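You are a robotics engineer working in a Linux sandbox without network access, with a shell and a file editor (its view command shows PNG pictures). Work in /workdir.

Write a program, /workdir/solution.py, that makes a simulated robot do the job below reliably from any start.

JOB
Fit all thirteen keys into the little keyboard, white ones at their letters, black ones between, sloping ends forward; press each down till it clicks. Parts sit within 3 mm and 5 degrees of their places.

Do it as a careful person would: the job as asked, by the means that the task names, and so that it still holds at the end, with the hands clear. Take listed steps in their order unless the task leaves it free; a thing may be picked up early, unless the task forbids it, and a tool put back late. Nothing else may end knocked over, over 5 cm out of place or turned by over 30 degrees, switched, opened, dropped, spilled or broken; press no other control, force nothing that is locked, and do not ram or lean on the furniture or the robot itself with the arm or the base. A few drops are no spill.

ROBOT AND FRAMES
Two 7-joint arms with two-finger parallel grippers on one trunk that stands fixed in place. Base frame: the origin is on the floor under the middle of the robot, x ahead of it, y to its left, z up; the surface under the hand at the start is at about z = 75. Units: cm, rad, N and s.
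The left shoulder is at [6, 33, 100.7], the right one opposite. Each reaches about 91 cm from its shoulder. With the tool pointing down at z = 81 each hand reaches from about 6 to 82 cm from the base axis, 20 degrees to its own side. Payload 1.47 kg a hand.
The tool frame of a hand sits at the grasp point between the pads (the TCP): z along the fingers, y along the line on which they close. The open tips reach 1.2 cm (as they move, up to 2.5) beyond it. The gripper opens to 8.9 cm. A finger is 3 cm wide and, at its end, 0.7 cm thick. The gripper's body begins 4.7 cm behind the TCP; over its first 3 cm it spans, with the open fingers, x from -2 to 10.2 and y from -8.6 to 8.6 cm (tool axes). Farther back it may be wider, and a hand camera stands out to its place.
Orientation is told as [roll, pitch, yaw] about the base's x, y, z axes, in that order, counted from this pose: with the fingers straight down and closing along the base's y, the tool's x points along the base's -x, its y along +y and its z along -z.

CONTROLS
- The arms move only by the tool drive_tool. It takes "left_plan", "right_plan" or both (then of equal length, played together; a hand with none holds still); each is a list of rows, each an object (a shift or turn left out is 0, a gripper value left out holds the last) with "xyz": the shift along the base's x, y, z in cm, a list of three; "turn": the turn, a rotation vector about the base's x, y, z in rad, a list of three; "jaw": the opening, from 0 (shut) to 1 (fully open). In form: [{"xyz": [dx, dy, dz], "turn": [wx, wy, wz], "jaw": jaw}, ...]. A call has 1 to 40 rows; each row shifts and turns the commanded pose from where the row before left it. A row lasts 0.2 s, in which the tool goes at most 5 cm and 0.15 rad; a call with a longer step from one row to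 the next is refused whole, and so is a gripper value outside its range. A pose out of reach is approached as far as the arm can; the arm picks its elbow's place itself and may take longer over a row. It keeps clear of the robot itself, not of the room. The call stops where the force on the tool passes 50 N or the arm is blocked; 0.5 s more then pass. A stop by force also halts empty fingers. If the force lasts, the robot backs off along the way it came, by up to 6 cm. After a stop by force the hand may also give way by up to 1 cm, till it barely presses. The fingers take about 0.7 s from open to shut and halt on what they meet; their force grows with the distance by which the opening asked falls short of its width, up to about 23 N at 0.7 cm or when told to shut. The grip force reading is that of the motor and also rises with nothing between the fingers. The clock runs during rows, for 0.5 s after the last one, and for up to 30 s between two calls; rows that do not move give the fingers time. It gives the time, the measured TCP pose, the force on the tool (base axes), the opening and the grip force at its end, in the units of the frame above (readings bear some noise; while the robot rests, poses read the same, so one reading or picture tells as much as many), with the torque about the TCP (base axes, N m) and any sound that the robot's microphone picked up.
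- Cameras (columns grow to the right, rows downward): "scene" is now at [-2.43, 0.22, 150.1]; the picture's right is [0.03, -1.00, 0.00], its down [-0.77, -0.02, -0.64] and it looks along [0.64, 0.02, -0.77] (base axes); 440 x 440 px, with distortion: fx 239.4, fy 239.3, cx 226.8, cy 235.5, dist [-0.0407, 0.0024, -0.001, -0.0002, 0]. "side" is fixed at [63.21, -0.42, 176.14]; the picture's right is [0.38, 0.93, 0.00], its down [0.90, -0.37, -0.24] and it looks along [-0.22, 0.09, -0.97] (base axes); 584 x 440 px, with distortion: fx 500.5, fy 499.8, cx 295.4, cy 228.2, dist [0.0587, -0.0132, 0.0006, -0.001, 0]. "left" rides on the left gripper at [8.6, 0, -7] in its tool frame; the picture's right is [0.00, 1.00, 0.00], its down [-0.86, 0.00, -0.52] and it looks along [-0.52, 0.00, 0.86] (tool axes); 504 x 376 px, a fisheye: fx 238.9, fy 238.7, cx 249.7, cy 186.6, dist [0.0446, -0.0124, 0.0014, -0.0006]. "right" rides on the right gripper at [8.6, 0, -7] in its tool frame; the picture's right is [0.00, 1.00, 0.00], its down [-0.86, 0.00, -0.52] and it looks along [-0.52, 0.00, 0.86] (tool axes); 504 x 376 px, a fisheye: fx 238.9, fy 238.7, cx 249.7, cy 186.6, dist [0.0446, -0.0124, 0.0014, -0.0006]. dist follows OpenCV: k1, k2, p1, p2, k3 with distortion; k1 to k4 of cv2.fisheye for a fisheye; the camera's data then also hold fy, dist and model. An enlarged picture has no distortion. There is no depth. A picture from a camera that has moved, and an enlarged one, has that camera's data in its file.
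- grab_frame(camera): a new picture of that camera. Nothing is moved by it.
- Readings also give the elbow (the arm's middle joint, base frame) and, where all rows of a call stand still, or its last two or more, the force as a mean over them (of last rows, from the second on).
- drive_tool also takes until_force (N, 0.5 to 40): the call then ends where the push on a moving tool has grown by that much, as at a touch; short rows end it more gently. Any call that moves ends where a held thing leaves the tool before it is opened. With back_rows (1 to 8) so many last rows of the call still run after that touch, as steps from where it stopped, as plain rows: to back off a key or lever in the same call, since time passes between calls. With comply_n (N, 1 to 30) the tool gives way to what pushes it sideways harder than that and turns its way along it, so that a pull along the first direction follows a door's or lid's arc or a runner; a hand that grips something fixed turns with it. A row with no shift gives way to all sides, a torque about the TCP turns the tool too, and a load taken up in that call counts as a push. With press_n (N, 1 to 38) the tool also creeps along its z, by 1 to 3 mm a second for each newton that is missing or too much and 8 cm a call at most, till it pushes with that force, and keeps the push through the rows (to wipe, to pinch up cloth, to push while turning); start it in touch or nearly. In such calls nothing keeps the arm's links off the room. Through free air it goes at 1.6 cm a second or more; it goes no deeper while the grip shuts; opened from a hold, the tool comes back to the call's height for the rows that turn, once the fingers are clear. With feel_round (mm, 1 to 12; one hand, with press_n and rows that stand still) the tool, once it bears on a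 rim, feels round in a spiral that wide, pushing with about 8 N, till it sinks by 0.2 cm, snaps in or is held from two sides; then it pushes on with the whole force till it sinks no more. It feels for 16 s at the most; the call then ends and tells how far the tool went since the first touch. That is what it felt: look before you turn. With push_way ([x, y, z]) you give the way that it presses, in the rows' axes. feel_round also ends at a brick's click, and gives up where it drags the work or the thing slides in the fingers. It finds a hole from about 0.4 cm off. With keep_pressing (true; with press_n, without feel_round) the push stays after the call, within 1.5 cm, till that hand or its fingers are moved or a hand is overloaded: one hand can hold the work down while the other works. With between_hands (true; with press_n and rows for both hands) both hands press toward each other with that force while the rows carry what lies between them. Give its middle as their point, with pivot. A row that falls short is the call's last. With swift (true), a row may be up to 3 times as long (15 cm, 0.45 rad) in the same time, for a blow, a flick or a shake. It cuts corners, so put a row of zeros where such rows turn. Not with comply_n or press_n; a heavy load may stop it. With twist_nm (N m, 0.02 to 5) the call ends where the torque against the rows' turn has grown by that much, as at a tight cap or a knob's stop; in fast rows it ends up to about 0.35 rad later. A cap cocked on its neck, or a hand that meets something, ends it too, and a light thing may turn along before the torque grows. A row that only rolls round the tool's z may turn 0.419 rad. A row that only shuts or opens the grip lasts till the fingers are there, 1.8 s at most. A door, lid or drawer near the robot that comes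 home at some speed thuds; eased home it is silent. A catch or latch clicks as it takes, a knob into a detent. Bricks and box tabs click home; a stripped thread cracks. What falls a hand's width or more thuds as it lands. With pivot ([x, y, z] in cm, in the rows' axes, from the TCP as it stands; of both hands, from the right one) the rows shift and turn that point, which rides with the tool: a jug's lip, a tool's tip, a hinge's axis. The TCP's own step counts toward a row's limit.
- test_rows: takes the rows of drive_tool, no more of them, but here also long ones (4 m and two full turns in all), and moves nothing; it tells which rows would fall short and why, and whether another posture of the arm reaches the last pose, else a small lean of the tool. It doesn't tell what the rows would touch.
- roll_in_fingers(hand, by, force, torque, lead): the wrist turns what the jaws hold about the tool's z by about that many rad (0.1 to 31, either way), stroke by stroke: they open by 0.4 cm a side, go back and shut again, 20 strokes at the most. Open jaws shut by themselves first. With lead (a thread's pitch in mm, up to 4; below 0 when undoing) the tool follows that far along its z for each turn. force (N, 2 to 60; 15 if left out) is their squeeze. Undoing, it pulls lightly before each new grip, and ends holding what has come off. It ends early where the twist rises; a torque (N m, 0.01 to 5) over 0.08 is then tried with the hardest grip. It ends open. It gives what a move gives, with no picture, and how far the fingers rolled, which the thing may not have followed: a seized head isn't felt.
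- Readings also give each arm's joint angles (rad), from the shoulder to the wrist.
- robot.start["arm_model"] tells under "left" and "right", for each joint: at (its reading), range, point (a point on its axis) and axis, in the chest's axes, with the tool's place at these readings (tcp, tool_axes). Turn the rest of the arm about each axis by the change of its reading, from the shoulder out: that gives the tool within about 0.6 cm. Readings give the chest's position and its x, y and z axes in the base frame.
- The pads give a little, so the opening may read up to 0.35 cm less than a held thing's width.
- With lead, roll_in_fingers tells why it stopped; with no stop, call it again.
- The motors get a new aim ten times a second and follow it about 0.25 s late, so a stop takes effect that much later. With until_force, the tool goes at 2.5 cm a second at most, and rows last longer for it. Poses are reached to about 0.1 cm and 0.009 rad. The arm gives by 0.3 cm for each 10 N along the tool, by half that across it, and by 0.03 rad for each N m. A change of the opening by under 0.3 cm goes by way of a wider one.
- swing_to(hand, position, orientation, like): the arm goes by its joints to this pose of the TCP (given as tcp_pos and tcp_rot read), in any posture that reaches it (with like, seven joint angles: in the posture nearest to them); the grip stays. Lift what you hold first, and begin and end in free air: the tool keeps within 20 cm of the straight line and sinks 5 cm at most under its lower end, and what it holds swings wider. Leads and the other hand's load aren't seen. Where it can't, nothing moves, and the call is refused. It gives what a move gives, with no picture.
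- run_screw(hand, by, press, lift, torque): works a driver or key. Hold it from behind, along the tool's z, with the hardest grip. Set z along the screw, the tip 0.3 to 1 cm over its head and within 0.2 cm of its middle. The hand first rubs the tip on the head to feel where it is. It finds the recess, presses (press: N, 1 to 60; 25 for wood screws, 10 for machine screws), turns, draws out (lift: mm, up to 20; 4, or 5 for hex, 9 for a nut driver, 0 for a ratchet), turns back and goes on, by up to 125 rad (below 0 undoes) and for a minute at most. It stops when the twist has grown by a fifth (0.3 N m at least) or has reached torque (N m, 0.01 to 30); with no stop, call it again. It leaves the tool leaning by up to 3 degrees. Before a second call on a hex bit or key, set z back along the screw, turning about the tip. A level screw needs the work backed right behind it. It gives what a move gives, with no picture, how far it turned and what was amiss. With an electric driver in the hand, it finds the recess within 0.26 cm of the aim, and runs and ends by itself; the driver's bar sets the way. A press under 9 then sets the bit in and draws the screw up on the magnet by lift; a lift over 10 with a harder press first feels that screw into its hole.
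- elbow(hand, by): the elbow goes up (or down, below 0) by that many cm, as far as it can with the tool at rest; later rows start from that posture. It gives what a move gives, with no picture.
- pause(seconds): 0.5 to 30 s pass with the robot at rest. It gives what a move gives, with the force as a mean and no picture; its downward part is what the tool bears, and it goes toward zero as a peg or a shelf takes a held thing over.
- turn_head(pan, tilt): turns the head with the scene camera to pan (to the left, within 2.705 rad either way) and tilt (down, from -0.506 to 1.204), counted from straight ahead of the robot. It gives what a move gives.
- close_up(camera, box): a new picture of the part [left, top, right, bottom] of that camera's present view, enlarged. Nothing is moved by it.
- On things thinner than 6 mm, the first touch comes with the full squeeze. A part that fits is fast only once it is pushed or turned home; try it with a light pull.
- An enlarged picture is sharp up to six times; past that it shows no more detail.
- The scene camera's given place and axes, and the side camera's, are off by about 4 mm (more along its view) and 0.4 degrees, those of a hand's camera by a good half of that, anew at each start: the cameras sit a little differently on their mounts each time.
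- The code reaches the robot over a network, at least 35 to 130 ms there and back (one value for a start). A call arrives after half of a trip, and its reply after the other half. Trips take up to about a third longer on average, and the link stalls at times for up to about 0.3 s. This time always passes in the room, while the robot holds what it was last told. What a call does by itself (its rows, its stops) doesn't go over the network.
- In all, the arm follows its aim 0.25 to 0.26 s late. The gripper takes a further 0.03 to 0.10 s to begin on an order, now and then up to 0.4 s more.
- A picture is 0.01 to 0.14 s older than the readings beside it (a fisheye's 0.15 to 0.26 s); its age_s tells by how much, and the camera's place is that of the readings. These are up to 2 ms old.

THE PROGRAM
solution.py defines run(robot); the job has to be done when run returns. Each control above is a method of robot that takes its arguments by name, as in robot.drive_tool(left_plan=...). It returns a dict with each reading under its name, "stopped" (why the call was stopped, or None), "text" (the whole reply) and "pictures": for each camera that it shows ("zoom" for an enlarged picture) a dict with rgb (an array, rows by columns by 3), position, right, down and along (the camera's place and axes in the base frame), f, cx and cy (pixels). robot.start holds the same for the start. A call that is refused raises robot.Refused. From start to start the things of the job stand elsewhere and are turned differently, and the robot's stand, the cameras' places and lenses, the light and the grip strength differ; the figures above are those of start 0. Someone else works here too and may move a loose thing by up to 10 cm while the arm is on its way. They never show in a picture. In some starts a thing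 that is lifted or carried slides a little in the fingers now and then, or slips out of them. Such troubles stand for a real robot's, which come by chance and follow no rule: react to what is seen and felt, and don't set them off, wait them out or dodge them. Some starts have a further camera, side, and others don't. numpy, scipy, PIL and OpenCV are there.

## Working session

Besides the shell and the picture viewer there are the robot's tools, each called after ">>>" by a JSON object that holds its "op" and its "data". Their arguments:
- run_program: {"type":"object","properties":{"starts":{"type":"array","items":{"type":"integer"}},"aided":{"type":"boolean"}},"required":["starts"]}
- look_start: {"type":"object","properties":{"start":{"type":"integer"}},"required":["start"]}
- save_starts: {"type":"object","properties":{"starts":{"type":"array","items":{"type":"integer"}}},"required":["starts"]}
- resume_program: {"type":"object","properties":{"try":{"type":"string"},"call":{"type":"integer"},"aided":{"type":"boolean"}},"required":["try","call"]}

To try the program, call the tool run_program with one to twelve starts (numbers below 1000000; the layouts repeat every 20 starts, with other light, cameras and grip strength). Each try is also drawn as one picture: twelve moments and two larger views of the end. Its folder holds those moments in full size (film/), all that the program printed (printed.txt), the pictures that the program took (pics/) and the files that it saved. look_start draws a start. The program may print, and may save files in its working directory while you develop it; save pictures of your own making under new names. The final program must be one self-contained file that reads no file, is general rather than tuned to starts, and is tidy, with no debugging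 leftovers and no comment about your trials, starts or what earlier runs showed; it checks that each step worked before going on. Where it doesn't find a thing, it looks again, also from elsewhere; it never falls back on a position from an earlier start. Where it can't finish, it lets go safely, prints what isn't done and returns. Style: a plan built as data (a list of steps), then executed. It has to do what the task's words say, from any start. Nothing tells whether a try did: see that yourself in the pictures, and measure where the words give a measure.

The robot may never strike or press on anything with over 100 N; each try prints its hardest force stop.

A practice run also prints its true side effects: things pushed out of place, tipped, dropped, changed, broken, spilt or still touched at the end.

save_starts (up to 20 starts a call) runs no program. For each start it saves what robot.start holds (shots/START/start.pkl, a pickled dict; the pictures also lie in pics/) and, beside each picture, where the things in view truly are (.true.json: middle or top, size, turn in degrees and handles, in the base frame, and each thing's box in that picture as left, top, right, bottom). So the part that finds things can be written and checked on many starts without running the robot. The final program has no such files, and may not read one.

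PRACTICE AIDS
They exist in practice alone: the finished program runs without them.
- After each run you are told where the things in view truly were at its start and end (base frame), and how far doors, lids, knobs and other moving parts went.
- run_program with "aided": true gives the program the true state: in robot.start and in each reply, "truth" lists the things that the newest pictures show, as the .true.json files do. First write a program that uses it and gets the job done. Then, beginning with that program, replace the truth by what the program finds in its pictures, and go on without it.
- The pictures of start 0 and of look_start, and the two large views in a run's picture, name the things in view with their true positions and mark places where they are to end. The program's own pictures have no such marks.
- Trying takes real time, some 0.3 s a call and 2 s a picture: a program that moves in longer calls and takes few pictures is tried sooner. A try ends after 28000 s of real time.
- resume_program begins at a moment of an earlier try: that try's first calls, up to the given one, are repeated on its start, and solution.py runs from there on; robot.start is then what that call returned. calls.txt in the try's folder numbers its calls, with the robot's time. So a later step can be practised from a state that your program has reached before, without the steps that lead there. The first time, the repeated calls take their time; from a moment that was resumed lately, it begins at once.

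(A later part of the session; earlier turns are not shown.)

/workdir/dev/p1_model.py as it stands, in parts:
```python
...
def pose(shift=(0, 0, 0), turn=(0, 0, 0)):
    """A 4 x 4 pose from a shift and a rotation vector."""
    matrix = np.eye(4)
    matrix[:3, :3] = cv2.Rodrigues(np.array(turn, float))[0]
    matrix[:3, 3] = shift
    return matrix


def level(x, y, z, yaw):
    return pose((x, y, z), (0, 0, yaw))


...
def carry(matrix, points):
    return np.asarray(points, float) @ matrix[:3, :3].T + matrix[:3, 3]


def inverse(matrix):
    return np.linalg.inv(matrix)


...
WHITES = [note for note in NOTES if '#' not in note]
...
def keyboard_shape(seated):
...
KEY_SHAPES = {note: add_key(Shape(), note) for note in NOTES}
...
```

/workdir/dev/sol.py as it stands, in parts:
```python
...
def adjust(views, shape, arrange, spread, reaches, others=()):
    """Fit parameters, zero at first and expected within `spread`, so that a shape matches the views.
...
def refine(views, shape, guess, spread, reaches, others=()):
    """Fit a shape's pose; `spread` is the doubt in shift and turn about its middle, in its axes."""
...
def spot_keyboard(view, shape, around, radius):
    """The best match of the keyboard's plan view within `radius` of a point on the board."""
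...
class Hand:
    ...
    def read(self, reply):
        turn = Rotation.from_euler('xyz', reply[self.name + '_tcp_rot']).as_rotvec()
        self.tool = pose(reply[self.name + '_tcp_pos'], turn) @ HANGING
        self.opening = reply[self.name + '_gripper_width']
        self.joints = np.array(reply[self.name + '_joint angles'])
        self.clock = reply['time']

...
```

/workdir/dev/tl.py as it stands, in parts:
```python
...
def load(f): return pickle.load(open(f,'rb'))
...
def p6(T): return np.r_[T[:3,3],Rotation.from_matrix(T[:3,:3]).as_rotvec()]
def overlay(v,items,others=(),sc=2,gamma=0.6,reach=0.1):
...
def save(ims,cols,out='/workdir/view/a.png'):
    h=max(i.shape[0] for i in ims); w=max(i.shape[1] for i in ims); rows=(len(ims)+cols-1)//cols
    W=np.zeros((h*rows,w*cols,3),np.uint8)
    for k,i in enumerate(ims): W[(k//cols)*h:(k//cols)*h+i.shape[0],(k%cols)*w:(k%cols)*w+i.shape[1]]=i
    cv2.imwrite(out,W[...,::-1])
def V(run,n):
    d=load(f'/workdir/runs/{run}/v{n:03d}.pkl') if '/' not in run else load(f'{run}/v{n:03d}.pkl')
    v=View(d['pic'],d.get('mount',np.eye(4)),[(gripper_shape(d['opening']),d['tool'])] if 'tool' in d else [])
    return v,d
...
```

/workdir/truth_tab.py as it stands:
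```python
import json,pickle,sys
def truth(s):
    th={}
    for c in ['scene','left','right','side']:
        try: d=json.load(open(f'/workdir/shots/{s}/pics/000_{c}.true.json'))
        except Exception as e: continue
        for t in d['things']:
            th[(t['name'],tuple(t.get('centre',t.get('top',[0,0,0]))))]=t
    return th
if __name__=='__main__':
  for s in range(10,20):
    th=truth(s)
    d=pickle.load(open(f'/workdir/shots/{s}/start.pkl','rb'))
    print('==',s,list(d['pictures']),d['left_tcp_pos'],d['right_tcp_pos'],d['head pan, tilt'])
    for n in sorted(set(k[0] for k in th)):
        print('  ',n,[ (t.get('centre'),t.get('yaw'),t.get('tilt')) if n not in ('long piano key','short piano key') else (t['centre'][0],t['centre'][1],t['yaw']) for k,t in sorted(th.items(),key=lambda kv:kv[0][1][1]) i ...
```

```bash
cd /workdir/dev; cat ev.py lg.py tl.py; python3 ev.py 015_start103 | cut -c1-260 | head -70
```

```text
import sys,re
# ev.py run [from to]: events only
a,b=(int(sys.argv[2]),int(sys.argv[3])) if len(sys.argv)>2 else (0,10**9); last=None; out=[]
for l in open('/workdir/runs/'+sys.argv[1]+'/log.txt'):
    m=re.match(r'\[\s*(\d+)\s+([\d.]+)\] (.*)',l)
    if not m or not a<=int(m.group(1))<=b: continue
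    t=re.sub(r'  +',' ',m.group(3).replace('np.float64','').replace('array','').replace(', ',' ').replace("'",''))
    if re.match(r'FETCH|TROUBLE|TRUTH \[\(|DROP|>(RETR|SALV|TURN|SHOVE)|<(TOUCH|GRAB|TURN_OVER False|SHOVE False)| ident inspect',t):
        t=t.replace('TROUBLE','!').replace(' ident inspect<fe','insp').replace('>RETRIEVE','RETR').replace('>SALVAGE','SALV')
        if t.startswith('insp'): t='insp '+re.sub(r'\[([^\]]*)\]',lambda m:m.group(0),t[5:]).split('] [(',1)[-1].split(')')[0] if '[(' in t else 'insp none'
        out.append((m.group(1)+':' if re.match(r'FETCH|!|DROP|RETR|SALV',t) else '')+t[:150])
print(' | '.join(out).replace('<TOUCH False','t0').replace('<TOUCH True','t1').replace('<GRAB True','G1').replace('<GRAB False','G0').replace(' | t',' t').replace(' | G',' G'))
import sys,re
# lg.py run [from to] : compact log
f='/workdir/runs/'+sys.argv[1]+'/log.txt'; a=int(sys.argv[2]) if len(sys.argv)>2 else None
for l in open(f):
    m=re.match(r'\[\s*(\d+)',l)
    if not m: continue
    n=int(m.group(1))
    l=l.rstrip().replace('the force on the tool changed by as much as w','FORCE').replace('the force on the tool changed by as','FORCE')
    l=re.sub(r' T \[[^\]]*\]','',l); l=re.sub(r'\((left|right) hand\)','',l); l=re.sub(r'np.float64','',l); l=l.replace(', ',' '); l=re.sub(r'  +',' ',l)
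    if a is None:
        if re.search(r'FETCH|TROUBLE|TRUTH|[<>][A-Z]{4}|DROP|key 0\.|key 1\.|creases.*measure|mount|reach|left the|leaves|thud',l): print(l.replace('measure_both<insert<fit','')[:170])
    elif a<=n<=int(sys.argv[3]): print(l[:230])
import sys,pickle,time,glob; sys.path.insert(0,'/workdir'); sys.path.insert(0,'/workdir/dev')
from sol import *
import sol
from truth_tab import truth
np.set_printoptions(precision=3,suppress=True,linewidth=200)
def load(f): return pickle.load(open(f,'rb'))
def tcp(r,h):
    T=np.eye(4); T[:3,:3]=Rotation.from_euler('xyz',r[h+'_tcp_rot']).as_matrix()@np.diag([-1.,1,-1]); T[:3,3]=r[h+'_tcp_pos']; return T
def mk(f,h='right',mount=np.eye(4)):
    p,r=load(f)[:2]
    return View(p,mount,[(gripper_shape(r[h+'_gripper_width']),tcp(r,h))] if r and h+'_tcp_pos' in r else [])
def p6(T): return np.r_[T[:3,3],Rotation.from_matrix(T[:3,:3]).as_rotvec()]
def overlay(v,items,others=(),sc=2,gamma=0.6,reach=0.1):
    im=cv2.resize((255*(v.rgb/255.)**gamma).astype(np.uint8),None,fx=sc,fy=sc,interpolation=cv2.INTER_CUBIC)
    for i,(shape,T) in enumerate(items):
        oth=list(others)+[it for j,it in enumerate(items) if j!=i]
        ch=v.outline(shape,T,oth,v.camera)
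        if not len(ch): continue
        px=v.project(carry(T,shape.edges[ch,0])); f,n,c=v.find_edges(shape,ch,T,v.camera,reach)
        ok=(c>MIN_EDGE)&(np.abs(((px-f)*n).sum(1))<1.2)
        for u,o,cc in zip(px,ok,c): cv2.circle(im,tuple(np.round(((u+.5)*sc-.5)*8).astype(int)),8,(0,255,0) if o else (255,0,0) if cc>MIN_EDGE else (0,128,255),-1,cv2.LINE_AA,3)
    return im
def save(ims,cols,out='/workdir/view/a.png'):
    h=max(i.shape[0] for i in ims); w=max(i.shape[1] for i in ims); rows=(len(ims)+cols-1)//cols
    W=np.zeros((h*rows,w*cols,3),np.uint8)
    for k,i in enumerate(ims): W[(k//cols)*h:(k//cols)*h+i.shape[0],(k%cols)*w:(k%cols)*w+i.shape[1]]=i
    cv2.imwrite(out,W[...,::-1])
def V(run,n):
    d=load(f'/workdir/runs/{run}/v{n:03d}.pkl') if '/' not in run else load(f'{run}/v{n:03d}.pkl')
    v=View(d['pic'],d.get('mount',np.eye(4)),[(gripper_shape(d['opening']),d['tool'])] if 'tool' in d else [])
    return v,d
def bright(v,g=0.5): return (255*(v.rgb/255.)**g).astype(np.uint8)
46:FETCH A | insp A 0.77 0 | 51:! the fingers met something on the way down | 82:FETCH A | insp A 0.79 0 | >SHOVE [ 53.87 11.11 -162.55] 1.8 | insp A 0.79 0 | 122:! there is no free place on the board
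```

```bash
cd /workdir/dev; python3 lg.py 015_start103 0 60 | cut -c1-200 | grep -v "pic " | head -90
```

```text
[ 0 0.0] STEP locate_keyboard
[ 1 3.7] l move<park<travel 11 [33.05 45.03 97.51] [0.0 -0.004 1.018] F [-0.8 0.1 0.2] w 8.9 q [ 0.2 -0.7 -0.5 -2.2]
[ 2 6.1] r move<travel<view_of 9 [54.15 -1.34 90.6] [0.0 -0.147 0.103] F [0.2 -0.7 -0.1] w 0.0 q [ 1.4 0.5 -0.9 -2.9]
[ 3 6.1] fit confirm_keyboard<locate_keyboard<attempt body 1.0 [ 0.05 0.09 0.31 0. 0. -0.43]
[ 3 6.1] STEP feel_height
[ 4 8.3] r move<travel<feel_height 6 [53.12 -12.44 84.24] [0.002 0.0 -0.005] F [0.5 0.0 0.4] w 0.0 q [ 1.1 0.4 -0.8 -3. ]
[ 5 11.2] r move<feel_height<attempt 15 [52.99 -12.48 81.53] [0.0 0.002 -0.005] F [0.3 0.2 0.0] w 0.0 q [ 1.1 0.4 -0.7 -3. ] stopped in row 11 : FORCEas asked; the
[ 5 11.2] floor 75.88
[ 5 11.2] STEP calibrate
[ 6 13.0] r move<rise<travel 6 [53.12 -12.47 84.95] [0.002 0.0 -0.005] F [1.0 0.3 0.2] w 0.0 q [ 1.1 0.4 -0.7 -3. ]
[ 7 16.6] r move<travel<view_of 15 [51.84 -6.18 90.5] [0.002 0.0 -1.606] F [0.6 -0.1 -0.4] w 0.0 q [ 1.4 0.5 -1. -1.3]
[ 9 20.9] r move<travel<view_of 18 [56.56 -6.09 89.75] [0.349 -0.002 0.089] F [0.2 -0.1 -0.8] w 0.0 q [ 0.2 0.3 0.2 -3.1]
[ 11 23.0] r move<travel<view_of 7 [52.97 -2.06 91.04] [-0.002 -0.255 0.09] F [0.6 0.2 0.1] w 0.0 q [ 0.5 0.2 0.1 -2.5]
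[ 12 23.0] mount [ 0.08 0.37 0.21 0.56 0.48 -1.26] kb [54.84 -1.94 75.88]
[ 12 23.0] STEP calibrate
[ 13 27.4] r move<park<travel 13 [33.0 -44.96 98.01] [0.0 0.002 -1.016] F [-0.6 0.1 -0.4] w 0.0 q [ 0. -0.7 -0.4 -2.3]
[ 14 30.6] l move<travel<view_of 13 [52.69 2.34 90.37] [0.002 -0.004 1.555] F [-0.5 -0.5 0.2] w 0.0 q [ 0.5 0.4 0. -1. ]
[ 16 34.9] l move<travel<view_of 18 [57.2 1.66 89.7] [-0.351 -0.002 -0.144] F [-0.3 -0.5 -0.6] w 0.0 q [ 0.1 0.5 0.4 -3. ]
[ 18 37.0] l move<travel<view_of 7 [53.25 -2.16 91.2] [-0.002 -0.246 -0.152] F [-1.1 0.5 -0.3] w 0.0 q [ 0.5 0.3 0.2 -2.4]
[ 19 37.0] mount [ 0.15 0.15 -0.07 -0.32 0.98 -0.74] kb [54.72 -1.95 75.88]
[ 19 37.0] STEP locate_board
[ 20 41.6] l move<park<locate_board 14 [32.88 45.0 97.82] [0.0 -0.002 1.015] F [-0.7 0.4 -0.5] w 0.0 q [-0.1 -0.7 -0.3 -2.4]
[ 21 46.2] r move<travel<view_of 20 [48.0 -2.02 99.42] [0.0 0.223 3.14] F [-0.3 -0.6 -0.4] w 0.0 q [0. 0. 0.7 0.8]
[ 22 46.2] STEP take_stock
[ 23 51.9] r move<travel<view_of 25 [62.09 -24.2 99.23] [0.0 0.22 -0.113] F [-0.6 1.0 0.0] w 0.0 q [-0.3 0.6 0.6 -2.7]
[ 25 51.9] ident sight_keys [ 50.5 -34.2 157.08] [('G' 0.68 0) ('C' 0.64 0)] [array([ 48.8 -34.46 -159.08])]
[ 26 51.9] ident sight_keys [ 50.5 -18.45 157.08] [('E' 0.7 0) ('B' 0.65 0)] [array([ 48.65 -17.96 -152.08])]
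[ 27 51.9] ident sight_keys [ 46.5 -28.95 172.79] [('C' 0.74 0) ('G' 0.65 0)] [array([ 48.77 -28.97 -149.37])]
[ 28 51.9] ident sight_keys [ 51. -23.95 157.08] [('high C' 0.81 0) ('C' 0.6 0)] [array([ 48.7 -23.51 -161.08])]
[ 29 51.9] ident sight_keys [ 63.75 -29.45 157.08] [('C#' 0.52 0) ('D#' 0.52 0)] [array([ 63.6 -29.35 -160.08])]
[ 30 51.9] ident sight_keys [ 63.5 -19.45 157.08] [('C#' 0.52 0) ('D#' 0.52 0)] [array([ 63.54 -19.4 -163.08])]
[ 31 51.9] ident sight_keys [ 63. -24.45 167.55] [('C#' 0.52 0) ('D#' 0.52 0)] [array([ 63.59 -24.36 -150.61])]
[ 32 51.9] ident sight_keys [ 61.25 -15.45 157.08] [] []
[ 33 68.9] l move<travel<view_of 20 [48.59 19.28 99.21] [0.002 0.223 -3.14] F [-1.0 0.0 0.1] w 0.0 q [-0.3 -0.3 0.6 0.2]
[ 35 68.9] ident sight_keys [ 50.25 13.71 157.08] [('A' 0.7 0) ('G' 0.57 2)] [array([ 48.55 13.79 -159.08])]
[ 36 68.9] ident sight_keys [ 50. 19.21 157.08] [('D' 0.56 0) ('G' 0.49 0)] [array([ 48.4 19.32 -160.08])]
[ 37 68.9] ident sight_keys [ 50.25 24.21 157.08] [('B' 0.65 0) ('E' 0.61 0)] [array([ 48.45 24.79 -154.08])]
[ 38 68.9] ident sight_keys [ 51.5 32.21 214.68] [('F' 0.63 0) ('B' 0.5 2)] [array([ 51.49 32.31 -110.48])]
[ 39 68.9] ident sight_keys [ 63.5 25.21 167.55] [('C#' 0.55 0) ('D#' 0.55 0)] [array([ 63.27 24.99 -146.61])]
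[ 40 68.9] ident sight_keys [ 63.5 15.46 146.61] [('C#' 0.52 0) ('D#' 0.52 0)] [array([ 63.4 15.52 -166.55])]
[ 41 68.9] ident sight_keys [40. -8.54 0. ] [] []
[ 42 68.9] ident sight_keys [39.75 34.96 0. ] [] []
[ 43 68.9] ident sight_keys [69. -8.54 0. ] [] []
[ 44 68.9] ident sight_keys [ 63.75 40.46 157.08] [] []
[ 45 68.9] ident sight_keys [68.5 20.46 0. ] [] []
[ 46 68.9] ident sight_keys [68.75 6.46 0. ] [] []
[ 46 68.9] {'high C': [48.7 -23.5 -161.1] 'C': [48.8 -29.0 -149.4] 'A': [48.5 13.8 -159.1] 'E': [48.6 -18.0 -152.1] 'G': [48.8 -34.5 -159.1] 'B': [48.4 24.8 -154.1] 'F': [51.5 32.3 -110.5] 'D': [48.4 
[ 46 68.9] STEP fit_next
[ 46 68.9] FETCH A
[ 47 96.1] l move<travel<inspect 28 [49.8 13.57 84.34] [-0.002 0.002 -0.016] F [0.1 -0.1 0.4] w 3.39 q [-0.1 0.2 0.5 -2.6]
[ 48 96.1] ident inspect<fe [ 48.55 13.79 -159.08] [('A' 0.77 0) ('G' 0.65 2)] [array([ 48.55 13.99 -159.08])]
[ 49 99.1] l move<pick<fetch 4 [49.77 13.82 81.88] [-0.002 0.0 -0.019] F [0.3 0.4 0.0] w 2.39 q [-0.1 0.3 0.5 -2.6]
[ 50 101.2] l move<feel_to<pick 9 [49.75 13.7 80.1] [-0.002 0.0 -0.021] F [-1.0 0.5 1.2] w 2.39 q [-0.1 0.3 0.5 -2.6] stopped in row 7 : FORCEas asked; the c
[ 51 102.2] l move<feel_to<pick 4 [49.75 13.74 80.1] [-0.002 0.0 -0.021] F [-0.1 0.2 1.1] w 2.39 q [-0.1 0.3 0.5 -2.6] stopped in row 2 : FORCEas asked; the c
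[ 51 102.2] TROUBLE the fingers met something on the way down
[ 52 104.2] l move<rise<park 7 [49.79 13.75 84.83] [-0.002 -0.002 -0.019] F [-0.1 0.3 -0.1] w 2.39 q [-0.1 0.2 0.6 -2.6]
[ 53 107.0] l move<park<travel 11 [33.13 45.19 97.93] [0.007 0.0 1.016] F [-0.4 0.2 -0.7] w 2.39 q [-0.5 -0.6 0.1 -2.6]
[ 54 112.6] r move<travel<view_of 25 [47.94 -1.98 99.2] [-0.004 0.217 3.138] F [-1.1 -0.5 -0.5] w 0.0 q [0. 0. 0.7 0.8]
[ 56 119.6] r move<travel<view_of 29 [54.75 -1.75 90.84] [0.004 -0.145 0.085] F [-0.1 -0.2 0.3] w 0.0 q [-0.2 0.5 1. -2.2]
[ 57 119.6] fit confirm_keyboard<locate_keyboard<recover body 1.0 [-0.19 0.26 0. 0. 0. 0.86]
[ 57 119.6] STEP fit_next
[ 58 122.4] r move<travel<view_of 9 [62.12 -24.31 99.25] [0.004 0.217 -0.115] F [-0.7 0.6 -0.1] w 0.0 q [-0.4 0.7 0.9 -2.6]
[ 60 122.4] ident sight_keys [ 50.75 -18.41 157.08] [('E' 0.69 0) ('B' 0.64 0)] [array([ 48.65 -17.99 -152.08])]
```

```bash
cd /workdir/dev; python3 lg.py 015_start103 80 126 | cut -c1-200 | grep -v "pic \|ident sight" | head -60
```

```text
[ 82 140.5] FETCH A
[ 83 162.8] r move<park<travel 12 [33.04 -44.97 97.84] [0.003 0.002 -1.016] F [0.0 -0.4 0.1] w 0.0 q [-1. -0.7 0.5 -2.9]
[ 84 169.0] l move<travel<inspect 28 [55.3 10.58 84.37] [0.0 -0.002 -0.05] F [-0.1 -0.5 0.5] w 3.39 q [-0.5 0.7 1.1 -2.3]
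[ 85 169.0] ident inspect<fe [ 54.01 10.95 -162.55] [('A' 0.79 0) ('G' 0.66 2)] [array([ 53.87 11.11 -162.55])]
[ 85 169.0] >SHOVE [ 53.87 11.11 -162.55] 1.8
[ 86 174.6] l move<travel<push 15 [63.34 11.65 85.04] [0.002 -0.002 1.517] F [0.4 0.6 0.0] w 0.0 q [-0.2 0.7 0.8 -0.9]
[ 87 178.8] l move<feel_to<push 18 [63.46 11.64 78.59] [0.002 -0.002 1.517] F [0.0 0.0 -0.6] w 0.0 q [-0.2 0.8 0.7 -0.9]
[ 88 184.0] l move<feel_to<push 23 [55.04 11.97 78.59] [0.002 -0.002 1.517] F [-0.6 -0.4 0.0] w 0.0 q [-0.3 0.6 0.8 -0.8]
[ 89 185.4] l move<push<shove 4 [55.59 11.98 79.09] [0.002 -0.002 1.517] F [-0.3 -0.6 -0.4] w 0.0 q [-0.3 0.6 0.8 -0.8]
[ 89 185.4] <SHOVE True
[ 90 187.4] l move<rise<park 7 [55.59 11.98 84.84] [0.002 -0.002 1.517] F [0.4 1.2 0.7] w 0.0 q [-0.4 0.5 0.9 -0.9]
[ 91 190.4] l move<park<travel 12 [33.06 45.04 97.98] [0.0 0.0 1.018] F [-0.5 0.1 0.4] w 0.0 q [-0.8 -0.7 0.3 -2.8]
[ 92 193.4] r move<travel<view_of 12 [62.05 -24.49 99.19] [0.0 0.222 -0.115] F [-0.1 -0.4 -0.4] w 0.0 q [-0.4 0.7 0.9 -2.6]
[103 211.5] l move<travel<view_of 20 [48.41 19.41 99.23] [-0.002 0.224 3.141] F [0.4 -0.1 0.2] w 0.0 q [-1.1 -0.9 1.2 -0.3]
[116 232.8] r move<park<travel 12 [33.05 -45.09 97.78] [-0.005 -0.002 -1.019] F [0.0 -0.4 0.5] w 0.0 q [-1. -0.7 0.5 -2.9]
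[117 239.0] l move<travel<inspect 28 [48.72 10.6 84.23] [0.0 0.0 -0.04] F [0.2 0.2 -0.7] w 3.4 q [-1.7 -0.4 2.1 -3. ]
[118 239.0] ident inspect<fe [ 47.3 10.89 -161.08] [('A' 0.79 0) ('G' 0.67 2)] [array([ 47.2 11.1 -161.08])]
[119 241.9] l move<travel<pick 3 [42.68 11.02 84.22] [0.0 0.0 -0.04] F [-0.2 0.5 0.1] w 3.4 q [-1.4 -0.2 1.9 -2.8]
[120 243.3] l move<pick<fetch 4 [42.76 11.33 81.91] [0.0 0.0 -0.04] F [-0.5 0.6 0.1] w 3.4 q [-1.5 -0.2 2. -2.9]
[121 245.7] l move<feel_to<pick 8 [42.75 11.53 79.35] [0.0 0.0 -0.04] F [0.1 0.9 0.8] w 3.4 q [-1.6 -0.3 2.1 -3. ]
[122 247.0] l set_fingers<close_on<pick 2 [42.74 11.51 79.38] [0.0 0.0 -0.04] F [0.5 0.5 0.0] w 2.25 q [-1.6 -0.3 2.1 -3. ]
[122 247.0] TROUBLE there is no free place on the board
[123 250.0] l move<withdraw<run 13 [42.75 11.51 79.38] [0.0 0.0 -0.04] F [-0.9 0.6 0.8] w 2.25 q [-1.6 -0.3 2.1 -3. ] stopped in row 2 : FORCEas asked; the c
[124 251.2] l set_fingers<let_go<withdraw 2 [42.76 11.4 79.37] [0.0 0.0 -0.04] F [-0.4 0.0 -0.6] w 3.29 q [-1.6 -0.3 2.1 -3. ]
[125 253.2] l move<rise<park 7 [42.89 11.32 84.83] [0.0 0.0 -0.04] F [0.0 0.3 -0.7] w 3.29 q [-1.4 -0.1 1.9 -2.8]
[126 256.1] l move<park<withdraw 11 [33.04 44.97 97.9] [0.0 0.002 1.015] F [0.4 -0.4 0.8] w 3.29 q [-2.5 1. 2.3 -1.9]
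```

```bash
cd /workdir/dev; python3 ev.py 015_start100 | cut -c1-2500; echo; python3 ev.py 015_start110 | cut -c1-1500; echo; python3 lg.py 015_start100 | grep -n "key 0\.\|key 1\.\|TROUBLE\|FETCH\|mount" | cut -c1-110 | head -90
```

```text
44:FETCH E | insp E 0.83 0 | 62:FETCH A | insp A 0.77 0 | 82:FETCH high C | insp high C 0.79 0 | 101:FETCH D | insp D 0.73 0 | 120:FETCH C | insp C 0.8 0 | 129:! the fingers did not close on the key | 154:FETCH C | insp C 0.82 0 | 174:FETCH B | insp B 0.79 0 | 185:! the keyboard is not where it was | 211:FETCH B | insp B 0.82 0 | 231:FETCH G | insp G 0.73 0 | 251:FETCH F | insp F 0.77 0 | 271:FETCH D# | insp C# 0.71 0 | 288:FETCH F# | insp C# 0.76 0 | 361:! the key does not go onto its pegs | 384:FETCH F# | insp C# 0.73 0 | 401:FETCH G# | insp C# 0.78 0 | 428:FETCH A# | insp C# 0.74 0 | 502:! the key does not go onto its pegs | 525:FETCH A# | insp C# 0.78 0 | 595:! the key does not go onto its pegs | 618:FETCH C# | insp C# 0.74 0 | 637:FETCH A# | insp A# 0.78 0

39:FETCH A | insp A 0.8 0 | 57:FETCH E | insp E 0.8 0 | 76:FETCH high C | insp high C 0.8 0 | 96:FETCH D | insp D 0.75 0 | 117:FETCH B | insp B 0.82 0 | 137:FETCH C | insp C 0.81 0 | 159:FETCH G | insp G 0.76 0 | 180:FETCH F | insp F 0.83 0 | 267:! the key does not go onto its pegs | 293:FETCH F | insp F 0.82 0 | 314:FETCH D# | insp C# 0.74 0 | 331:FETCH F# | insp C# 0.72 0 | 350:FETCH G# | insp C# 0.75 0 | 367:FETCH C# | insp C# 0.75 0 | 385:FETCH A# | insp A# 0.77 0 | 395:! the key slipped out of the fingers | 409:FETCH A# | insp A# 0.63 1 | >TURN_OVER A# 0 | <TURN_OVER False | >SHOVE [ 44.2 -15.79 -162.08] 1.2 | insp A# 0.59 1 | >TURN_OVER A# 0 | insp A# 0.72 0

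1:[ 13 25.1] mount [ 0. 0.26 -0.2 0.08 -2.23 3.57] kb [49.69 2.86 75.88]
2:[ 20 38.7] mount [ 0.03 0.02 -0.14 0.14 -0.01 0.57] kb [49.9 3.03 75.88]
3:[ 44 74.1] FETCH E
4:[ 54 99.3] fit measure_both<bring_over_pegs<insert key 0.9 [-0.15 0.08 -0.07 -0.09 0.18 -3.95]
5:[ 62 111.0] FETCH A
6:[ 74 130.0] fit measure_both<bring_over_pegs<insert key 0.9 [-0. 0.05 -0.07 0.05 0.03 0.01]
7:[ 82 141.6] FETCH high C
8:[ 93 158.9] fit measure_both<bring_over_pegs<insert key 0.82 [-0.17 0.07 -0.02 -0.59 0.11 -4.26]
9:[101 170.9] FETCH D
10:[112 188.2] fit measure_both<bring_over_pegs<insert key 0.8 [-0.01 -0.01 -0. 0.02 -0.06 -0.23]
11:[120 200.0] FETCH C
12:[129 215.1] TROUBLE the fingers did not close on the key
13:[154 248.0] FETCH C
14:[165 270.6] fit measure_both<bring_over_pegs<insert key 0.81 [-0.18 0.12 -0.01 0.01 0.05 -4.11]
15:[174 283.3] FETCH B
16:[185 301.5] TROUBLE the keyboard is not where it was
17:[211 340.1] FETCH B
18:[221 358.4] fit measure_both<bring_over_pegs<insert key 0.86 [-0.16 -0.04 0.05 -0.36 0.04 -4.13]
19:[231 371.4] FETCH G
20:[241 385.6] fit measure_both<bring_over_pegs<insert key 0.73 [-0.16 0.04 -0.03 -0.14 0.01 -4.17]
21:[251 399.3] FETCH F
22:[262 420.8] fit measure_both<bring_over_pegs<insert key 0.91 [ 0.01 0.05 -0.02 -0.5 -0.02 -0.21]
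23:[271 433.2] FETCH D#
25:[281 445.6] fit measure_both<bring_over_pegs<insert key 0.81 [ 0.02 0. -0. -0. -0.19 -0.22]
26:[288 457.1] FETCH F#
28:[299 473.8] fit measure_both<bring_over_pegs<insert key 0.75 [ 0.06 0. -0. -0. -0.59 -1.41]
30:[307 480.9] fit measure_both<bring_over_pegs<insert key 0.71 [ 0.04 0. -0. -0. -0.76 -1.72]
32:[316 489.3] fit measure_both<bring_over_pegs<insert key 0.77 [ 0.02 0. -0. -0. -0.56 -1.62]
34:[324 496.5] fit measure_both<bring_over_pegs<insert key 0.7 [ 0.01 0. -0. -0. -0.83 -1.92]
36:[333 505.0] fit measure_both<bring_over_pegs<insert key 0.7 [ 0.01 0. -0. 0. -0.84 -1.91]
38:[341 512.6] fit measure_both<bring_over_pegs<insert key 0.73 [ 0.05 0. -0. 0. -0.75 -1.25]
40:[349 520.1] fit measure_both<bring_over_pegs<insert key 0.77 [ 0.03 0. -0. 0. -0.55 -1.74]
42:[357 527.4] fit measure_both<bring_over_pegs<insert key 0.74 [ 0. 0. -0. 0. -0.53 -1.79]
43:[361 532.9] TROUBLE the key does not go onto its pegs
44:[384 570.8] FETCH F#
46:[394 586.2] fit measure_both<bring_over_pegs<insert key 0.83 [ 0.01 0. 0. -0. 0.01 -0.34]
47:[401 598.0] FETCH G#
49:[412 614.7] fit measure_both<bring_over_pegs<insert key 0.62 [ 0.08 -0. 0. 0. -2.24 -0.5 ]
51:[420 622.1] fit measure_both<bring_over_pegs<insert key 0.84 [ 0.04 0. -0. -0. -2.52 -3.44]
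52:[428 634.5] FETCH A#
54:[439 648.8] fit measure_both<bring_over_pegs<insert key 0.74 [ 0. 0. 0. -0. 0.15 -1.84]
56:[447 656.4] fit measure_both<bring_over_pegs<insert key 0.72 [-0.02 0. 0. 0. 0.22 -1.7 ]
58:[456 664.8] fit measure_both<bring_over_pegs<insert key 0.78 [ 0.03 0. 0. 0. 0.18 -1.6 ]
60:[464 672.1] fit measure_both<bring_over_pegs<insert key 0.75 [ 0.01 0. 0. -0. 0.34 -1.5 ]
62:[472 679.5] fit measure_both<bring_over_pegs<insert key 0.75 [ 0.01 0. 0. -0. 0.31 -1.47]
64:[480 686.8] fit measure_both<bring_over_pegs<insert key 0.74 [ 0.01 0. 0. -0. 0.38 -1.38]
66:[488 694.5] fit measure_both<bring_over_pegs<insert key 0.72 [ 0.04 0. 0. -0. 0.21 -1.31]
68:[496 701.9] fit measure_both<bring_over_pegs<insert key 0.74 [ 0.02 0. 0. -0. 0.12 -1.68]
69:[502 709.0] TROUBLE the key does not go onto its pegs
70:[525 745.5] FETCH A#
72:[535 760.0] fit measure_both<bring_over_pegs<insert key 0.74 [-0. 0. 0. 0. 2.6 -1.47]
74:[543 767.2] fit measure_both<bring_over_pegs<insert key 0.73 [ 0.02 0. 0. 0. 1.44 -1.47]
76:[551 774.7] fit measure_both<bring_over_pegs<insert key 0.75 [-0.01 0. 0. -0. 1.51 -1.79]
78:[559 781.9] fit measure_both<bring_over_pegs<insert key 0.73 [-0.02 0. 0. 0. 1.6 -1.68]
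80:[567 789.1] fit measure_both<bring_over_pegs<insert key 0.76 [ 0. 0. 0. -0. 1.44 -1.55]
82:[575 796.6] fit measure_both<bring_over_pegs<insert key 0.75 [ 0.02 0. 0. -0. 1.33 -1.62]
84:[583 803.6] fit measure_both<bring_over_pegs<insert key 0.72 [-0. 0. 0. -0. 1.26 -1.65]
86:[590 809.6] fit measure_both<bring_over_pegs<insert key 0.75 [-0. 0. 0. -0. 1.32 -1.44]
87:[595 815.8] TROUBLE the key does not go onto its pegs
88:[618 852.7] FETCH C#
90:[630 872.2] fit measure_both<bring_over_pegs<insert key 0.89 [-0.01 0. -0. 0. -0. -0.35]
91:[637 883.9] FETCH A#
93:[648 899.6] fit measure_both<bring_over_pegs<insert key 0.71 [ 0.05 0. -0. 0. -1.3 -1.18]
95:[656 907.1] fit measure_both<bring_over_pegs<insert key 0.7 [ 0.04 0. -0. 0. -1.19 -1.49]
97:[664 914.9] fit measure_both<bring_over_pegs<insert key 0.71 [ 0.02 0. -0. 0. -1. -1.69]
99:[672 922.0] fit measure_both<bring_over_pegs<insert key 0.7 [ 0.1 0. -0. 0. -1.01 -0.33]
101:[680 929.2] fit measure_both<bring_over_pegs<insert key 0.74 [ 0.05 0. -0. -0. -1.24 -1.51]
103:[688 936.7] fit measure_both<bring_over_pegs<insert key 0.93 [ 0.01 0. -0. 0. -1.11 -3.54]
```

```bash
cd /workdir/dev; python3 lg.py 015_start100 0 21 | cut -c1-200; cat t25.py
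```

```text
[ 0 0.0] STEP locate_keyboard
[ 1 3.8] r move<park<travel 11 [32.98 -44.98 97.38] [-0.003 0.001 -1.019] F [-0.3 -0.8 0.7] w 8.87 q [ 0.3 -0.8 -0.6 -2.1]
[ 2 6.4] l move<travel<view_of 10 [48.69 3.25 90.52] [0.0 -0.148 -0.129] F [-0.3 0.5 0.3] w 0.02 q [ 1.4 0.2 -0.8 -2.7]
[ 3 6.4] pic 1 [100 0 381 207] look<view_of<keyboard_view
[ 3 6.4] fit confirm_keyboard<locate_keyboard<attempt body 1.0 [-0. 0.06 0.26 0. 0. 0.21]
[ 3 6.4] STEP feel_height
[ 4 8.5] l move<travel<feel_height 6 [48.36 13.25 84.31] [-0.001 -0.005 -0.002] F [0.2 0.4 -0.4] w 0.02 q [ 1.2 0.2 -0.8 -2.9]
[ 5 11.2] l move<feel_height<attempt 15 [48.35 13.3 81.53] [0.0 0.004 0.004] F [0.1 -0.4 0.0] w 0.02 q [ 1.2 0.3 -0.7 -2.9] stopped in row 11 : FORCEas asked; the
[ 5 11.2] floor 75.88
[ 5 11.2] STEP calibrate
[ 6 12.9] l move<rise<park 6 [48.36 13.27 84.76] [0.0 0.004 0.004] F [0.4 0.4 -0.4] w 0.02 q [ 1.2 0.2 -0.8 -2.9]
[ 7 15.7] l move<park<travel 11 [32.93 45.03 97.92] [-0.005 -0.002 1.016] F [-0.1 -1.6 -0.1] w 0.02 q [ 0.5 -0.9 -0.7 -2. ]
[ 8 18.9] r move<travel<view_of 13 [47.77 -1.32 90.54] [0.0 -0.003 -1.487] F [-0.4 -0.3 0.1] w 0.01 q [ 0.7 0.2 -0.1 -1. ]
[ 9 18.9] pic 2 [142 0 372 226] look<view_of<keyboard_view
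[ 10 23.1] r move<travel<view_of 18 [52.67 -0.4 89.66] [0.347 0.0 0.215] F [0.3 -0.5 0.5] w 0.01 q [ 0.3 0.3 0.2 -3.1]
[ 11 23.1] pic 3 [113 0 375 206] look<view_of<keyboard_view
[ 12 25.1] r move<travel<view_of 7 [48.54 3.13 91.21] [0.0 -0.246 0.213] F [0.2 -0.5 0.3] w 0.01 q [ 0.6 0.2 0.1 -2.5]
[ 13 25.1] pic 4 [122 0 405 207] look<view_of<keyboard_view
[ 13 25.1] mount [ 0. 0.26 -0.2 0.08 -2.23 3.57] kb [49.69 2.86 75.88]
[ 13 25.1] STEP calibrate
[ 14 29.5] r move<park<travel 14 [32.94 -45.1 97.87] [-0.004 0.0 -1.016] F [0.1 0.5 1.0] w 0.01 q [ 0. -0.7 -0.4 -2.3]
[ 15 32.4] l move<travel<view_of 12 [47.07 7.08 90.54] [0.003 -0.007 1.573] F [0.0 -1.1 0.0] w 0.02 q [ 0.9 0.1 -0.3 -1. ]
[ 16 32.4] pic 5 [138 0 369 222] look<view_of<keyboard_view
[ 17 36.6] l move<travel<view_of 18 [51.94 6.75 89.62] [-0.351 -0.002 -0.131] F [-0.3 -0.1 -0.5] w 0.02 q [-0.1 0.2 0.5 -3.1]
[ 18 36.6] pic 6 [128 0 385 216] look<view_of<keyboard_view
[ 19 38.7] l move<travel<view_of 7 [48.15 2.94 91.08] [0.002 -0.246 -0.132] F [-0.1 0.3 -0.4] w 0.02 q [ 0.2 0.1 0.5 -2.4]
[ 20 38.7] pic 7 [96 0 387 200] look<view_of<keyboard_view
[ 20 38.7] mount [ 0.03 0.02 -0.14 0.14 -0.01 0.57] kb [49.9 3.03 75.88]
[ 20 38.7] STEP locate_board
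[ 21 46.3] l move<travel<view_of 30 [43.28 2.9 99.18] [0.0 0.222 3.14] F [0.0 -1.1 -0.3] w 0.02 q [ 0.3 -0.1 0.4 0.8]
from tl import *
import re,os
body=keyboard_shape(set())
def cal(views,K,reaches,start=np.zeros(9)):
    def arrange(x, view):
        x=x+start
        return view.given @ pose(x[:3], x[3:6]), K @ level(*x[6:8], 0, x[8])
    spread = [0.5] * 3 + [0.01] * 3 + [1, 1, 0.02]
    x,s=adjust(views, body, arrange, spread, reaches); return x+start,s
rng=np.random.default_rng(0)
R=[(0.7,0.5,0.3,0.15,0.1),(1.0,0.7,0.5,0.3,0.15,0.1),(1.5,1.0,0.7,0.5,0.3,0.15,0.1),(2.0,1.4,1.0,0.7,0.5,0.3,0.15,0.1)]
for run in ('012_start65','012_start71','011_start60','012_start62'):
    vs=[V(run,n) for n in (2,3,4)]; K=vs[0][1]['keyboard']; vs=[v for v,_ in vs]
    x0,s0=cal(vs,K,R[1]); print(run,x0,round(s0,2)); out=[]
    for k in range(8):
        st=x0+rng.normal(size=9)*([.35,.35,.45]+[.008]*3+[.4,.4,.012])
        out.append([cal(vs,K,r,st)[1] for r in R])
    print(np.array(out).T.round(2))
```

```bash
cd /workdir/dev; cat > t26.py <<'EOF'
from tl import *
body=keyboard_shape(set())
run='015_start100'
vs=[V(run,n) for n in (2,3,4)]; K=vs[0][1]['keyboard']; vs=[v for v,_ in vs]
def arrange(x, view): return view.given @ pose(x[:3], x[3:6]), K @ level(*x[6:8], 0, x[8])
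spread = [0.5] * 3 + [0.01] * 3 + [1, 1, 0.02]
ims=[]
for w in (0.7,1.2,2.0,2.8):
    x,s=adjust(vs,body,arrange,spread,np.geomspace(w,0.1,8)); print(w,x,round(s,2))
    if w==0.7: x0=x
for v in vs:
    T,s=refine([v],body,spot_keyboard(v,body,carry(K,(0,8.5,0)),3)[1],(1,1,1,0.02,0.02,0.05),(0.6,0.4,0.2,0.1)); print('single',p6(inverse(K)@T),s)
    v.camera,Kx=arrange(x0,v); ims.append(overlay(v,[(body,Kx)],sc=1))
save(ims,3)
EOF
python3 t26.py; grep -h "mount" ../runs/015_*/log.txt | cut -c1-90
```

```text
0.7 [ 0.002  0.256 -0.204  0.001 -0.022  0.035 -0.31  -0.262 -0.043] 0.79
1.2 [ 0.003  0.257 -0.204  0.001 -0.022  0.036 -0.312 -0.262 -0.044] 0.79
2.0 [ 0.005  0.261 -0.202  0.001 -0.023  0.037 -0.32  -0.264 -0.045] 0.79
2.8 [ 0.006  0.262 -0.201  0.001 -0.023  0.038 -0.324 -0.264 -0.046] 0.78
single [-0.174 -0.093 -0.308 -0.     0.002 -0.002] 0.9938271604938271
single [-0.249 -0.382 -0.273 -0.002  0.    -0.002] 1.0
single [-0.269 -0.408 -0.358 -0.003  0.    -0.   ] 0.998780487804878
[ 13  25.1] mount [ 0.    0.26 -0.2   0.08 -2.23  3.57] kb [49.69  2.86 75.88]
[ 20  38.7] mount [ 0.03  0.02 -0.14  0.14 -0.01  0.57] kb [49.9   3.03 75.88]
[ 13  24.5] mount [ 0.02  0.17 -0.3   0.38 -0.44  0.29] kb [49.94  2.96 75.88]
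[ 20  38.1] mount [ 0.05  0.25  0.15 -0.16  2.   -2.58] kb [49.66  3.14 75.88]
[ 12  24.2] mount [-0.14  0.34 -0.08  0.55  0.13 -0.07] kb [44.86 -7.06 75.89]
[ 19  38.6] mount [ 0.07 -0.15 -0.13  0.11  0.86 -0.84] kb [44.76 -6.85 75.89]
[ 12  23.0] mount [ 0.08  0.37  0.21  0.56  0.48 -1.26] kb [54.84 -1.94 75.88]
[ 19  37.0] mount [ 0.15  0.15 -0.07 -0.32  0.98 -0.74] kb [54.72 -1.95 75.88]
[ 12  23.3] mount [-0.07  0.25 -0.03  0.19 -0.17  0.78] kb [54.78 -6.94 75.9 ]
[ 19  37.5] mount [-0.09  0.33  0.22  0.14  0.45 -0.53] kb [54.82 -7.01 75.9 ]
[ 13  35.6] mount [ 0.05  0.04 -0.17  0.72  1.65 -1.73] kb [60.94  3.41 75.87]
[ 20  49.9] mount [ 0.1   0.08  0.38  0.06 -0.64  1.49] kb [60.85  3.55 75.87]
[ 12  22.9] mount [ 0.3   0.18 -0.22 -0.15 -0.31  0.13] kb [54.84 -1.96 75.88]
[ 19  36.9] mount [ 0.01  0.23 -0.08  0.1   0.69 -0.67] kb [54.76 -2.06 75.88]
[ 13  24.7] mount [ 0.22  0.15 -0.43  0.2  -0.55  0.32] kb [49.87  3.   75.89]
[ 20  38.4] mount [-0.01  0.05 -0.41 -0.29 -0.26  0.95] kb [49.71  2.97 75.89]
[ 13  24.8] mount [ 0.07  0.16  0.66  0.23 -0.52  0.98] kb [49.84  3.03 75.88]
[ 20  38.9] mount [ 0.12  0.28 -0.92  0.11 -0.07 -0.02] kb [49.74  2.97 75.88]
[ 13  24.7] mount [-0.05  0.38 -0.24  0.25 -0.16 -0.14] kb [48.38  3.34 75.88]
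[ 20  38.4] mount [ 0.02  0.22 -0.41  0.3   0.55 -0.31] kb [48.23  3.49 75.88]
[ 12  22.3] mount [ 0.13  0.39 -0.32  0.42  0.84 -0.89] kb [39.83 -2.04 75.87]
[ 19  36.6] mount [-0.34 -0.03  0.32 -0.08  0.7  -1.56] kb [39.73 -1.92 75.87]
[ 12  31.8] mount [-0.17  0.3   0.07  0.07 -0.07 -0.06] kb [41.94  2.79 75.86]
[ 19  45.7] mount [-0.05  0.13 -0.08  0.12 -0.52 -0.01] kb [41.87  2.69 75.86]
```

View /workdir/view/a.png

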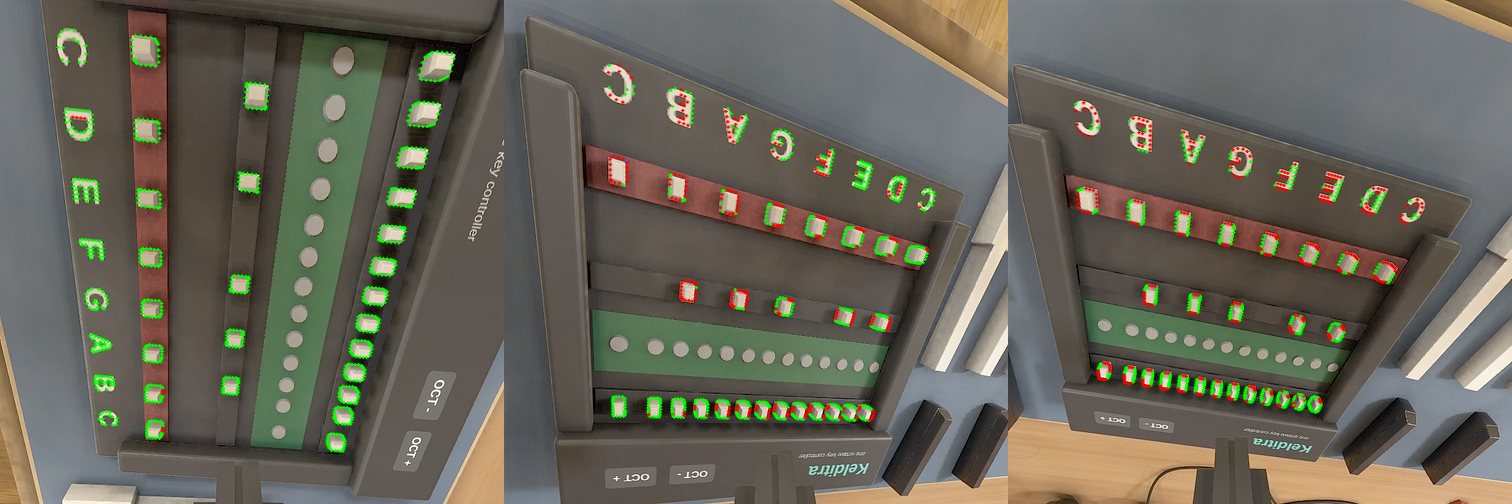

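```bash
cd /workdir/dev; cat > t27.py <<'EOF'
from tl import *
import re,os
body=keyboard_shape(set()); data=[]
for run in sorted(os.path.basename(r) for r in glob.glob('/workdir/runs/01[235]_*')):
    log=open(f'/workdir/runs/{run}/log.txt').read()
    # calibration pictures: the three before each 'mount' line
    pics=[];cal=[]
    for l in log.splitlines():
        m=re.search(r'pic (\d+) .* (\S+)$',l)
        if m: pics.append((int(m.group(1)),m.group(2)))
        if '] mount' in l: cal.append([n for n,_ in pics[-3:]])
    held=[n for n,w in pics if 'measure_both' in w]
    for ns in cal:
        vs=[V(run,n) for n in ns]; d=vs[0][1]; K=d['keyboard']; S=[]
        for v,_ in vs:
            T,s=refine([v],body,spot_keyboard(v,body,carry(K,(0,8.5,0)),3)[1],(1,1,1,0.02,0.02,0.05),(0.6,0.4,0.2,0.1))
            S.append((v.given,inverse(v.camera)@T,s))
        keys=[];old=None;seen=set()
        for a,b in zip(held[::2],held[1::2]):
            (va,da),(vb,db)=V(run,a),V(run,b)
            if da['hand']!=d['hand'] or da['note'] not in WHITES or da['note'] in seen: continue
            seen.add(da['note']); old=da['mount']; sh=KEY_SHAPES[da['note']]; g=da['tool']@da['first_hold']
            T,s=refine([va,vb],sh,g,(0.5,0.5,0.5,0.04,0.04,0.04),(0.5,0.25,0.12,0.08),[(keyboard_shape(da['seated']),da['keyboard'])])
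            keys.append((inverse(va.given)@g@pose((0,8.3,1)),inverse(va.camera)@T@pose((0,8.3,1)),s))
        data.append(dict(run=run,hand=d['hand'],K=K,S=S,keys=keys,old=old))
        print(run,d['hand'],[round(s,2) for *_,s in S],len(keys),flush=True)
pickle.dump(data,open('t27.pkl','wb'))
EOF
time python3 t27.py | awk '{printf "%s; ", $0}' | sed 's/_start/:/g' | cut -c1-2600
```

```text
012:61 right [1.0, 1.0, 1.0] 4; 012:61 left [0.98, 0.99, 1.0] 4; 012:62 right [0.99, 1.0, 1.0] 4; 012:62 left [0.99, 0.99, 1.0] 4; 012:64 right [0.98, 1.0, 1.0] 0; 012:64 left [0.99, 0.99, 0.99] 0; 012:65 right [0.99, 1.0, 0.99] 4; 012:65 left [0.97, 0.99, 1.0] 4; 012:71 right [0.98, 1.0, 0.99] 4; 012:71 left [0.97, 0.97, 1.0] 4; 012:76 right [0.99, 1.0, 1.0] 3; 012:76 left [0.99, 0.99, 1.0] 4; 013:81 right [1.0, 1.0, 1.0] 4; 013:81 left [0.98, 0.99, 1.0] 4; 013:82 right [0.99, 1.0, 1.0] 4; 013:82 left [0.98, 0.99, 1.0] 4; 013:84 right [0.99, 1.0, 1.0] 4; 013:84 left [0.99, 1.0, 0.99] 4; 013:85 right [0.67, 0.96, 1.0] 4; 013:85 left [0.96, 1.0, 1.0] 4; 013:87 right [1.0, 1.0, 0.75] 4; 013:87 left [0.99, 1.0, 1.0] 4; 013:88 right [1.0, 1.0, 0.61] 4; 013:88 left [0.98, 0.99, 1.0] 4; 013:91 right [0.99, 1.0, 0.99] 4; 013:91 left [0.97, 0.97, 0.99] 3; 013:96 right [1.0, 1.0, 1.0] 4; 013:96 left [0.98, 1.0, 1.0] 4; 015:100 right [0.99, 1.0, 1.0] 5; 015:100 left [0.98, 0.99, 1.0] 4; 015:101 right [1.0, 1.0, 1.0] 4; 015:101 left [0.98, 1.0, 0.6] 4; 015:102 right [0.99, 1.0, 1.0] 4; 015:102 left [0.98, 0.99, 0.92] 4; 015:103 right [0.98, 1.0, 1.0] 0; 015:103 left [0.98, 0.99, 1.0] 0; 015:104 right [0.98, 1.0, 1.0] 4; 015:104 left [0.99, 1.0, 1.0] 4; 015:105 right [0.99, 0.99, 1.0] 4; 015:105 left [0.97, 1.0, 1.0] 4; 015:106 right [0.99, 1.0, 1.0] 4; 015:106 left [0.98, 0.99, 1.0] 4; 015:107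 right [1.0, 1.0, 0.55] 4; 015:107 left [0.98, 1.0, 1.0] 4; 015:108 right [0.99, 1.0, 1.0] 4; 015:108 left [0.99, 0.99, 0.62] 4; 015:109 right [1.0, 1.0, 1.0] 4; 015:109 left [0.98, 1.0, 0.99] 4; 015:110 right [0.99, 1.0, 1.0] 4; 015:110 left [0.97, 0.98, 1.0] 4; 015:111 right [0.99, 1.0, 0.99] 4; 015:111 left [0.98, 0.97, 1.0] 4; 
real	0m59.868s
user	1m10.508s
sys	0m1.063s
```

```bash
cd /workdir/dev; cat > t28.py <<'EOF'
from tl import *
from scipy.optimize import least_squares
data=load('t27.pkl'); C=pose((0,6,2))
def solve(d,st,sr,pt=0.3,pr=0.004):
    def misses(x):
        kb=d['K']@level(*x[6:8],0,x[8])@C
        e=[p6(inverse(kb)@g@pose(x[:3],x[3:6])@seen@C)/([st]*3+[sr]*3) for g,seen,s in d['S'] if s>0.9]
        return np.concatenate([x[:6]/([pt]*3+[pr]*3),*e])
    r=least_squares(misses,np.zeros(9)); return pose(r.x[:3],r.x[3:6]),r.x,r.fun[6:].reshape(-1,6)*([st]*3+[sr]*3)
def ev(mounts):
    E=np.array([np.median([p6(inverse(g)@M@k) for g,k,s in d['keys'] if s>0.6],0) for d,M in zip(data,mounts) if d['keys']])
    return np.r_[E[:,:3].mean(0),100*E[:,3:].mean(0)],np.r_[E[:,:3].std(0),100*E[:,3:].std(0)],np.abs(E-E.mean(0)).max(0)[[0,5]]*[1,100]
print('none',*ev([np.eye(4)]*len(data))); print('old ',*ev([d['old'] for d in data]))
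for st,sr in ((0.03,0.001),(0.05,0.002),(0.05,0.004),(0.1,0.003),(0.15,0.003)):
    R=[solve(d,st,sr) for d in data]; print(st,sr,*ev([r[0] for r in R]))
    if st==0.1: print(' resid',np.vstack([r[2] for r in R]).std(0),'x mean',np.mean([r[1] for r in R],0),'sd',np.std([r[1] for r in R],0))
EOF
python3 t28.py
```

```text
none [ 0.005 -0.062 -0.183  0.183 -0.258 -0.037] [0.168 0.183 0.279 0.498 1.084 0.235] [0.367 0.506]
old  [ 0.01   0.017 -0.036  0.019 -0.207  0.   ] [0.088 0.05  0.031 0.458 1.093 1.279] [0.256 4.304]
0.03 0.001 [ 0.007  0.006 -0.025  0.168 -0.217 -0.009] [0.066 0.061 0.035 0.438 1.064 0.295] [0.174 0.734]
0.05 0.002 [ 0.009  0.003 -0.025  0.167 -0.221 -0.026] [0.068 0.051 0.035 0.439 1.062 0.239] [0.165 0.6  ]
0.05 0.004 [ 0.009  0.002 -0.025  0.174 -0.228 -0.036] [0.069 0.051 0.035 0.443 1.06  0.231] [0.161 0.532]
0.1 0.003 [ 0.01  -0.002 -0.03   0.169 -0.224 -0.034] [0.071 0.05  0.037 0.441 1.061 0.231] [0.162 0.555]
 resid [0.027 0.029 0.024 0.001 0.001 0.001] x mean [-0.005  0.135 -0.099  0.     0.     0.    -0.015 -0.017  0.002] sd [0.14  0.118 0.291 0.002 0.002 0.001 0.172 0.208 0.009]
0.15 0.003 [ 0.01  -0.006 -0.037  0.169 -0.224 -0.034] [0.074 0.054 0.043 0.441 1.061 0.231] [0.19  0.555]
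```

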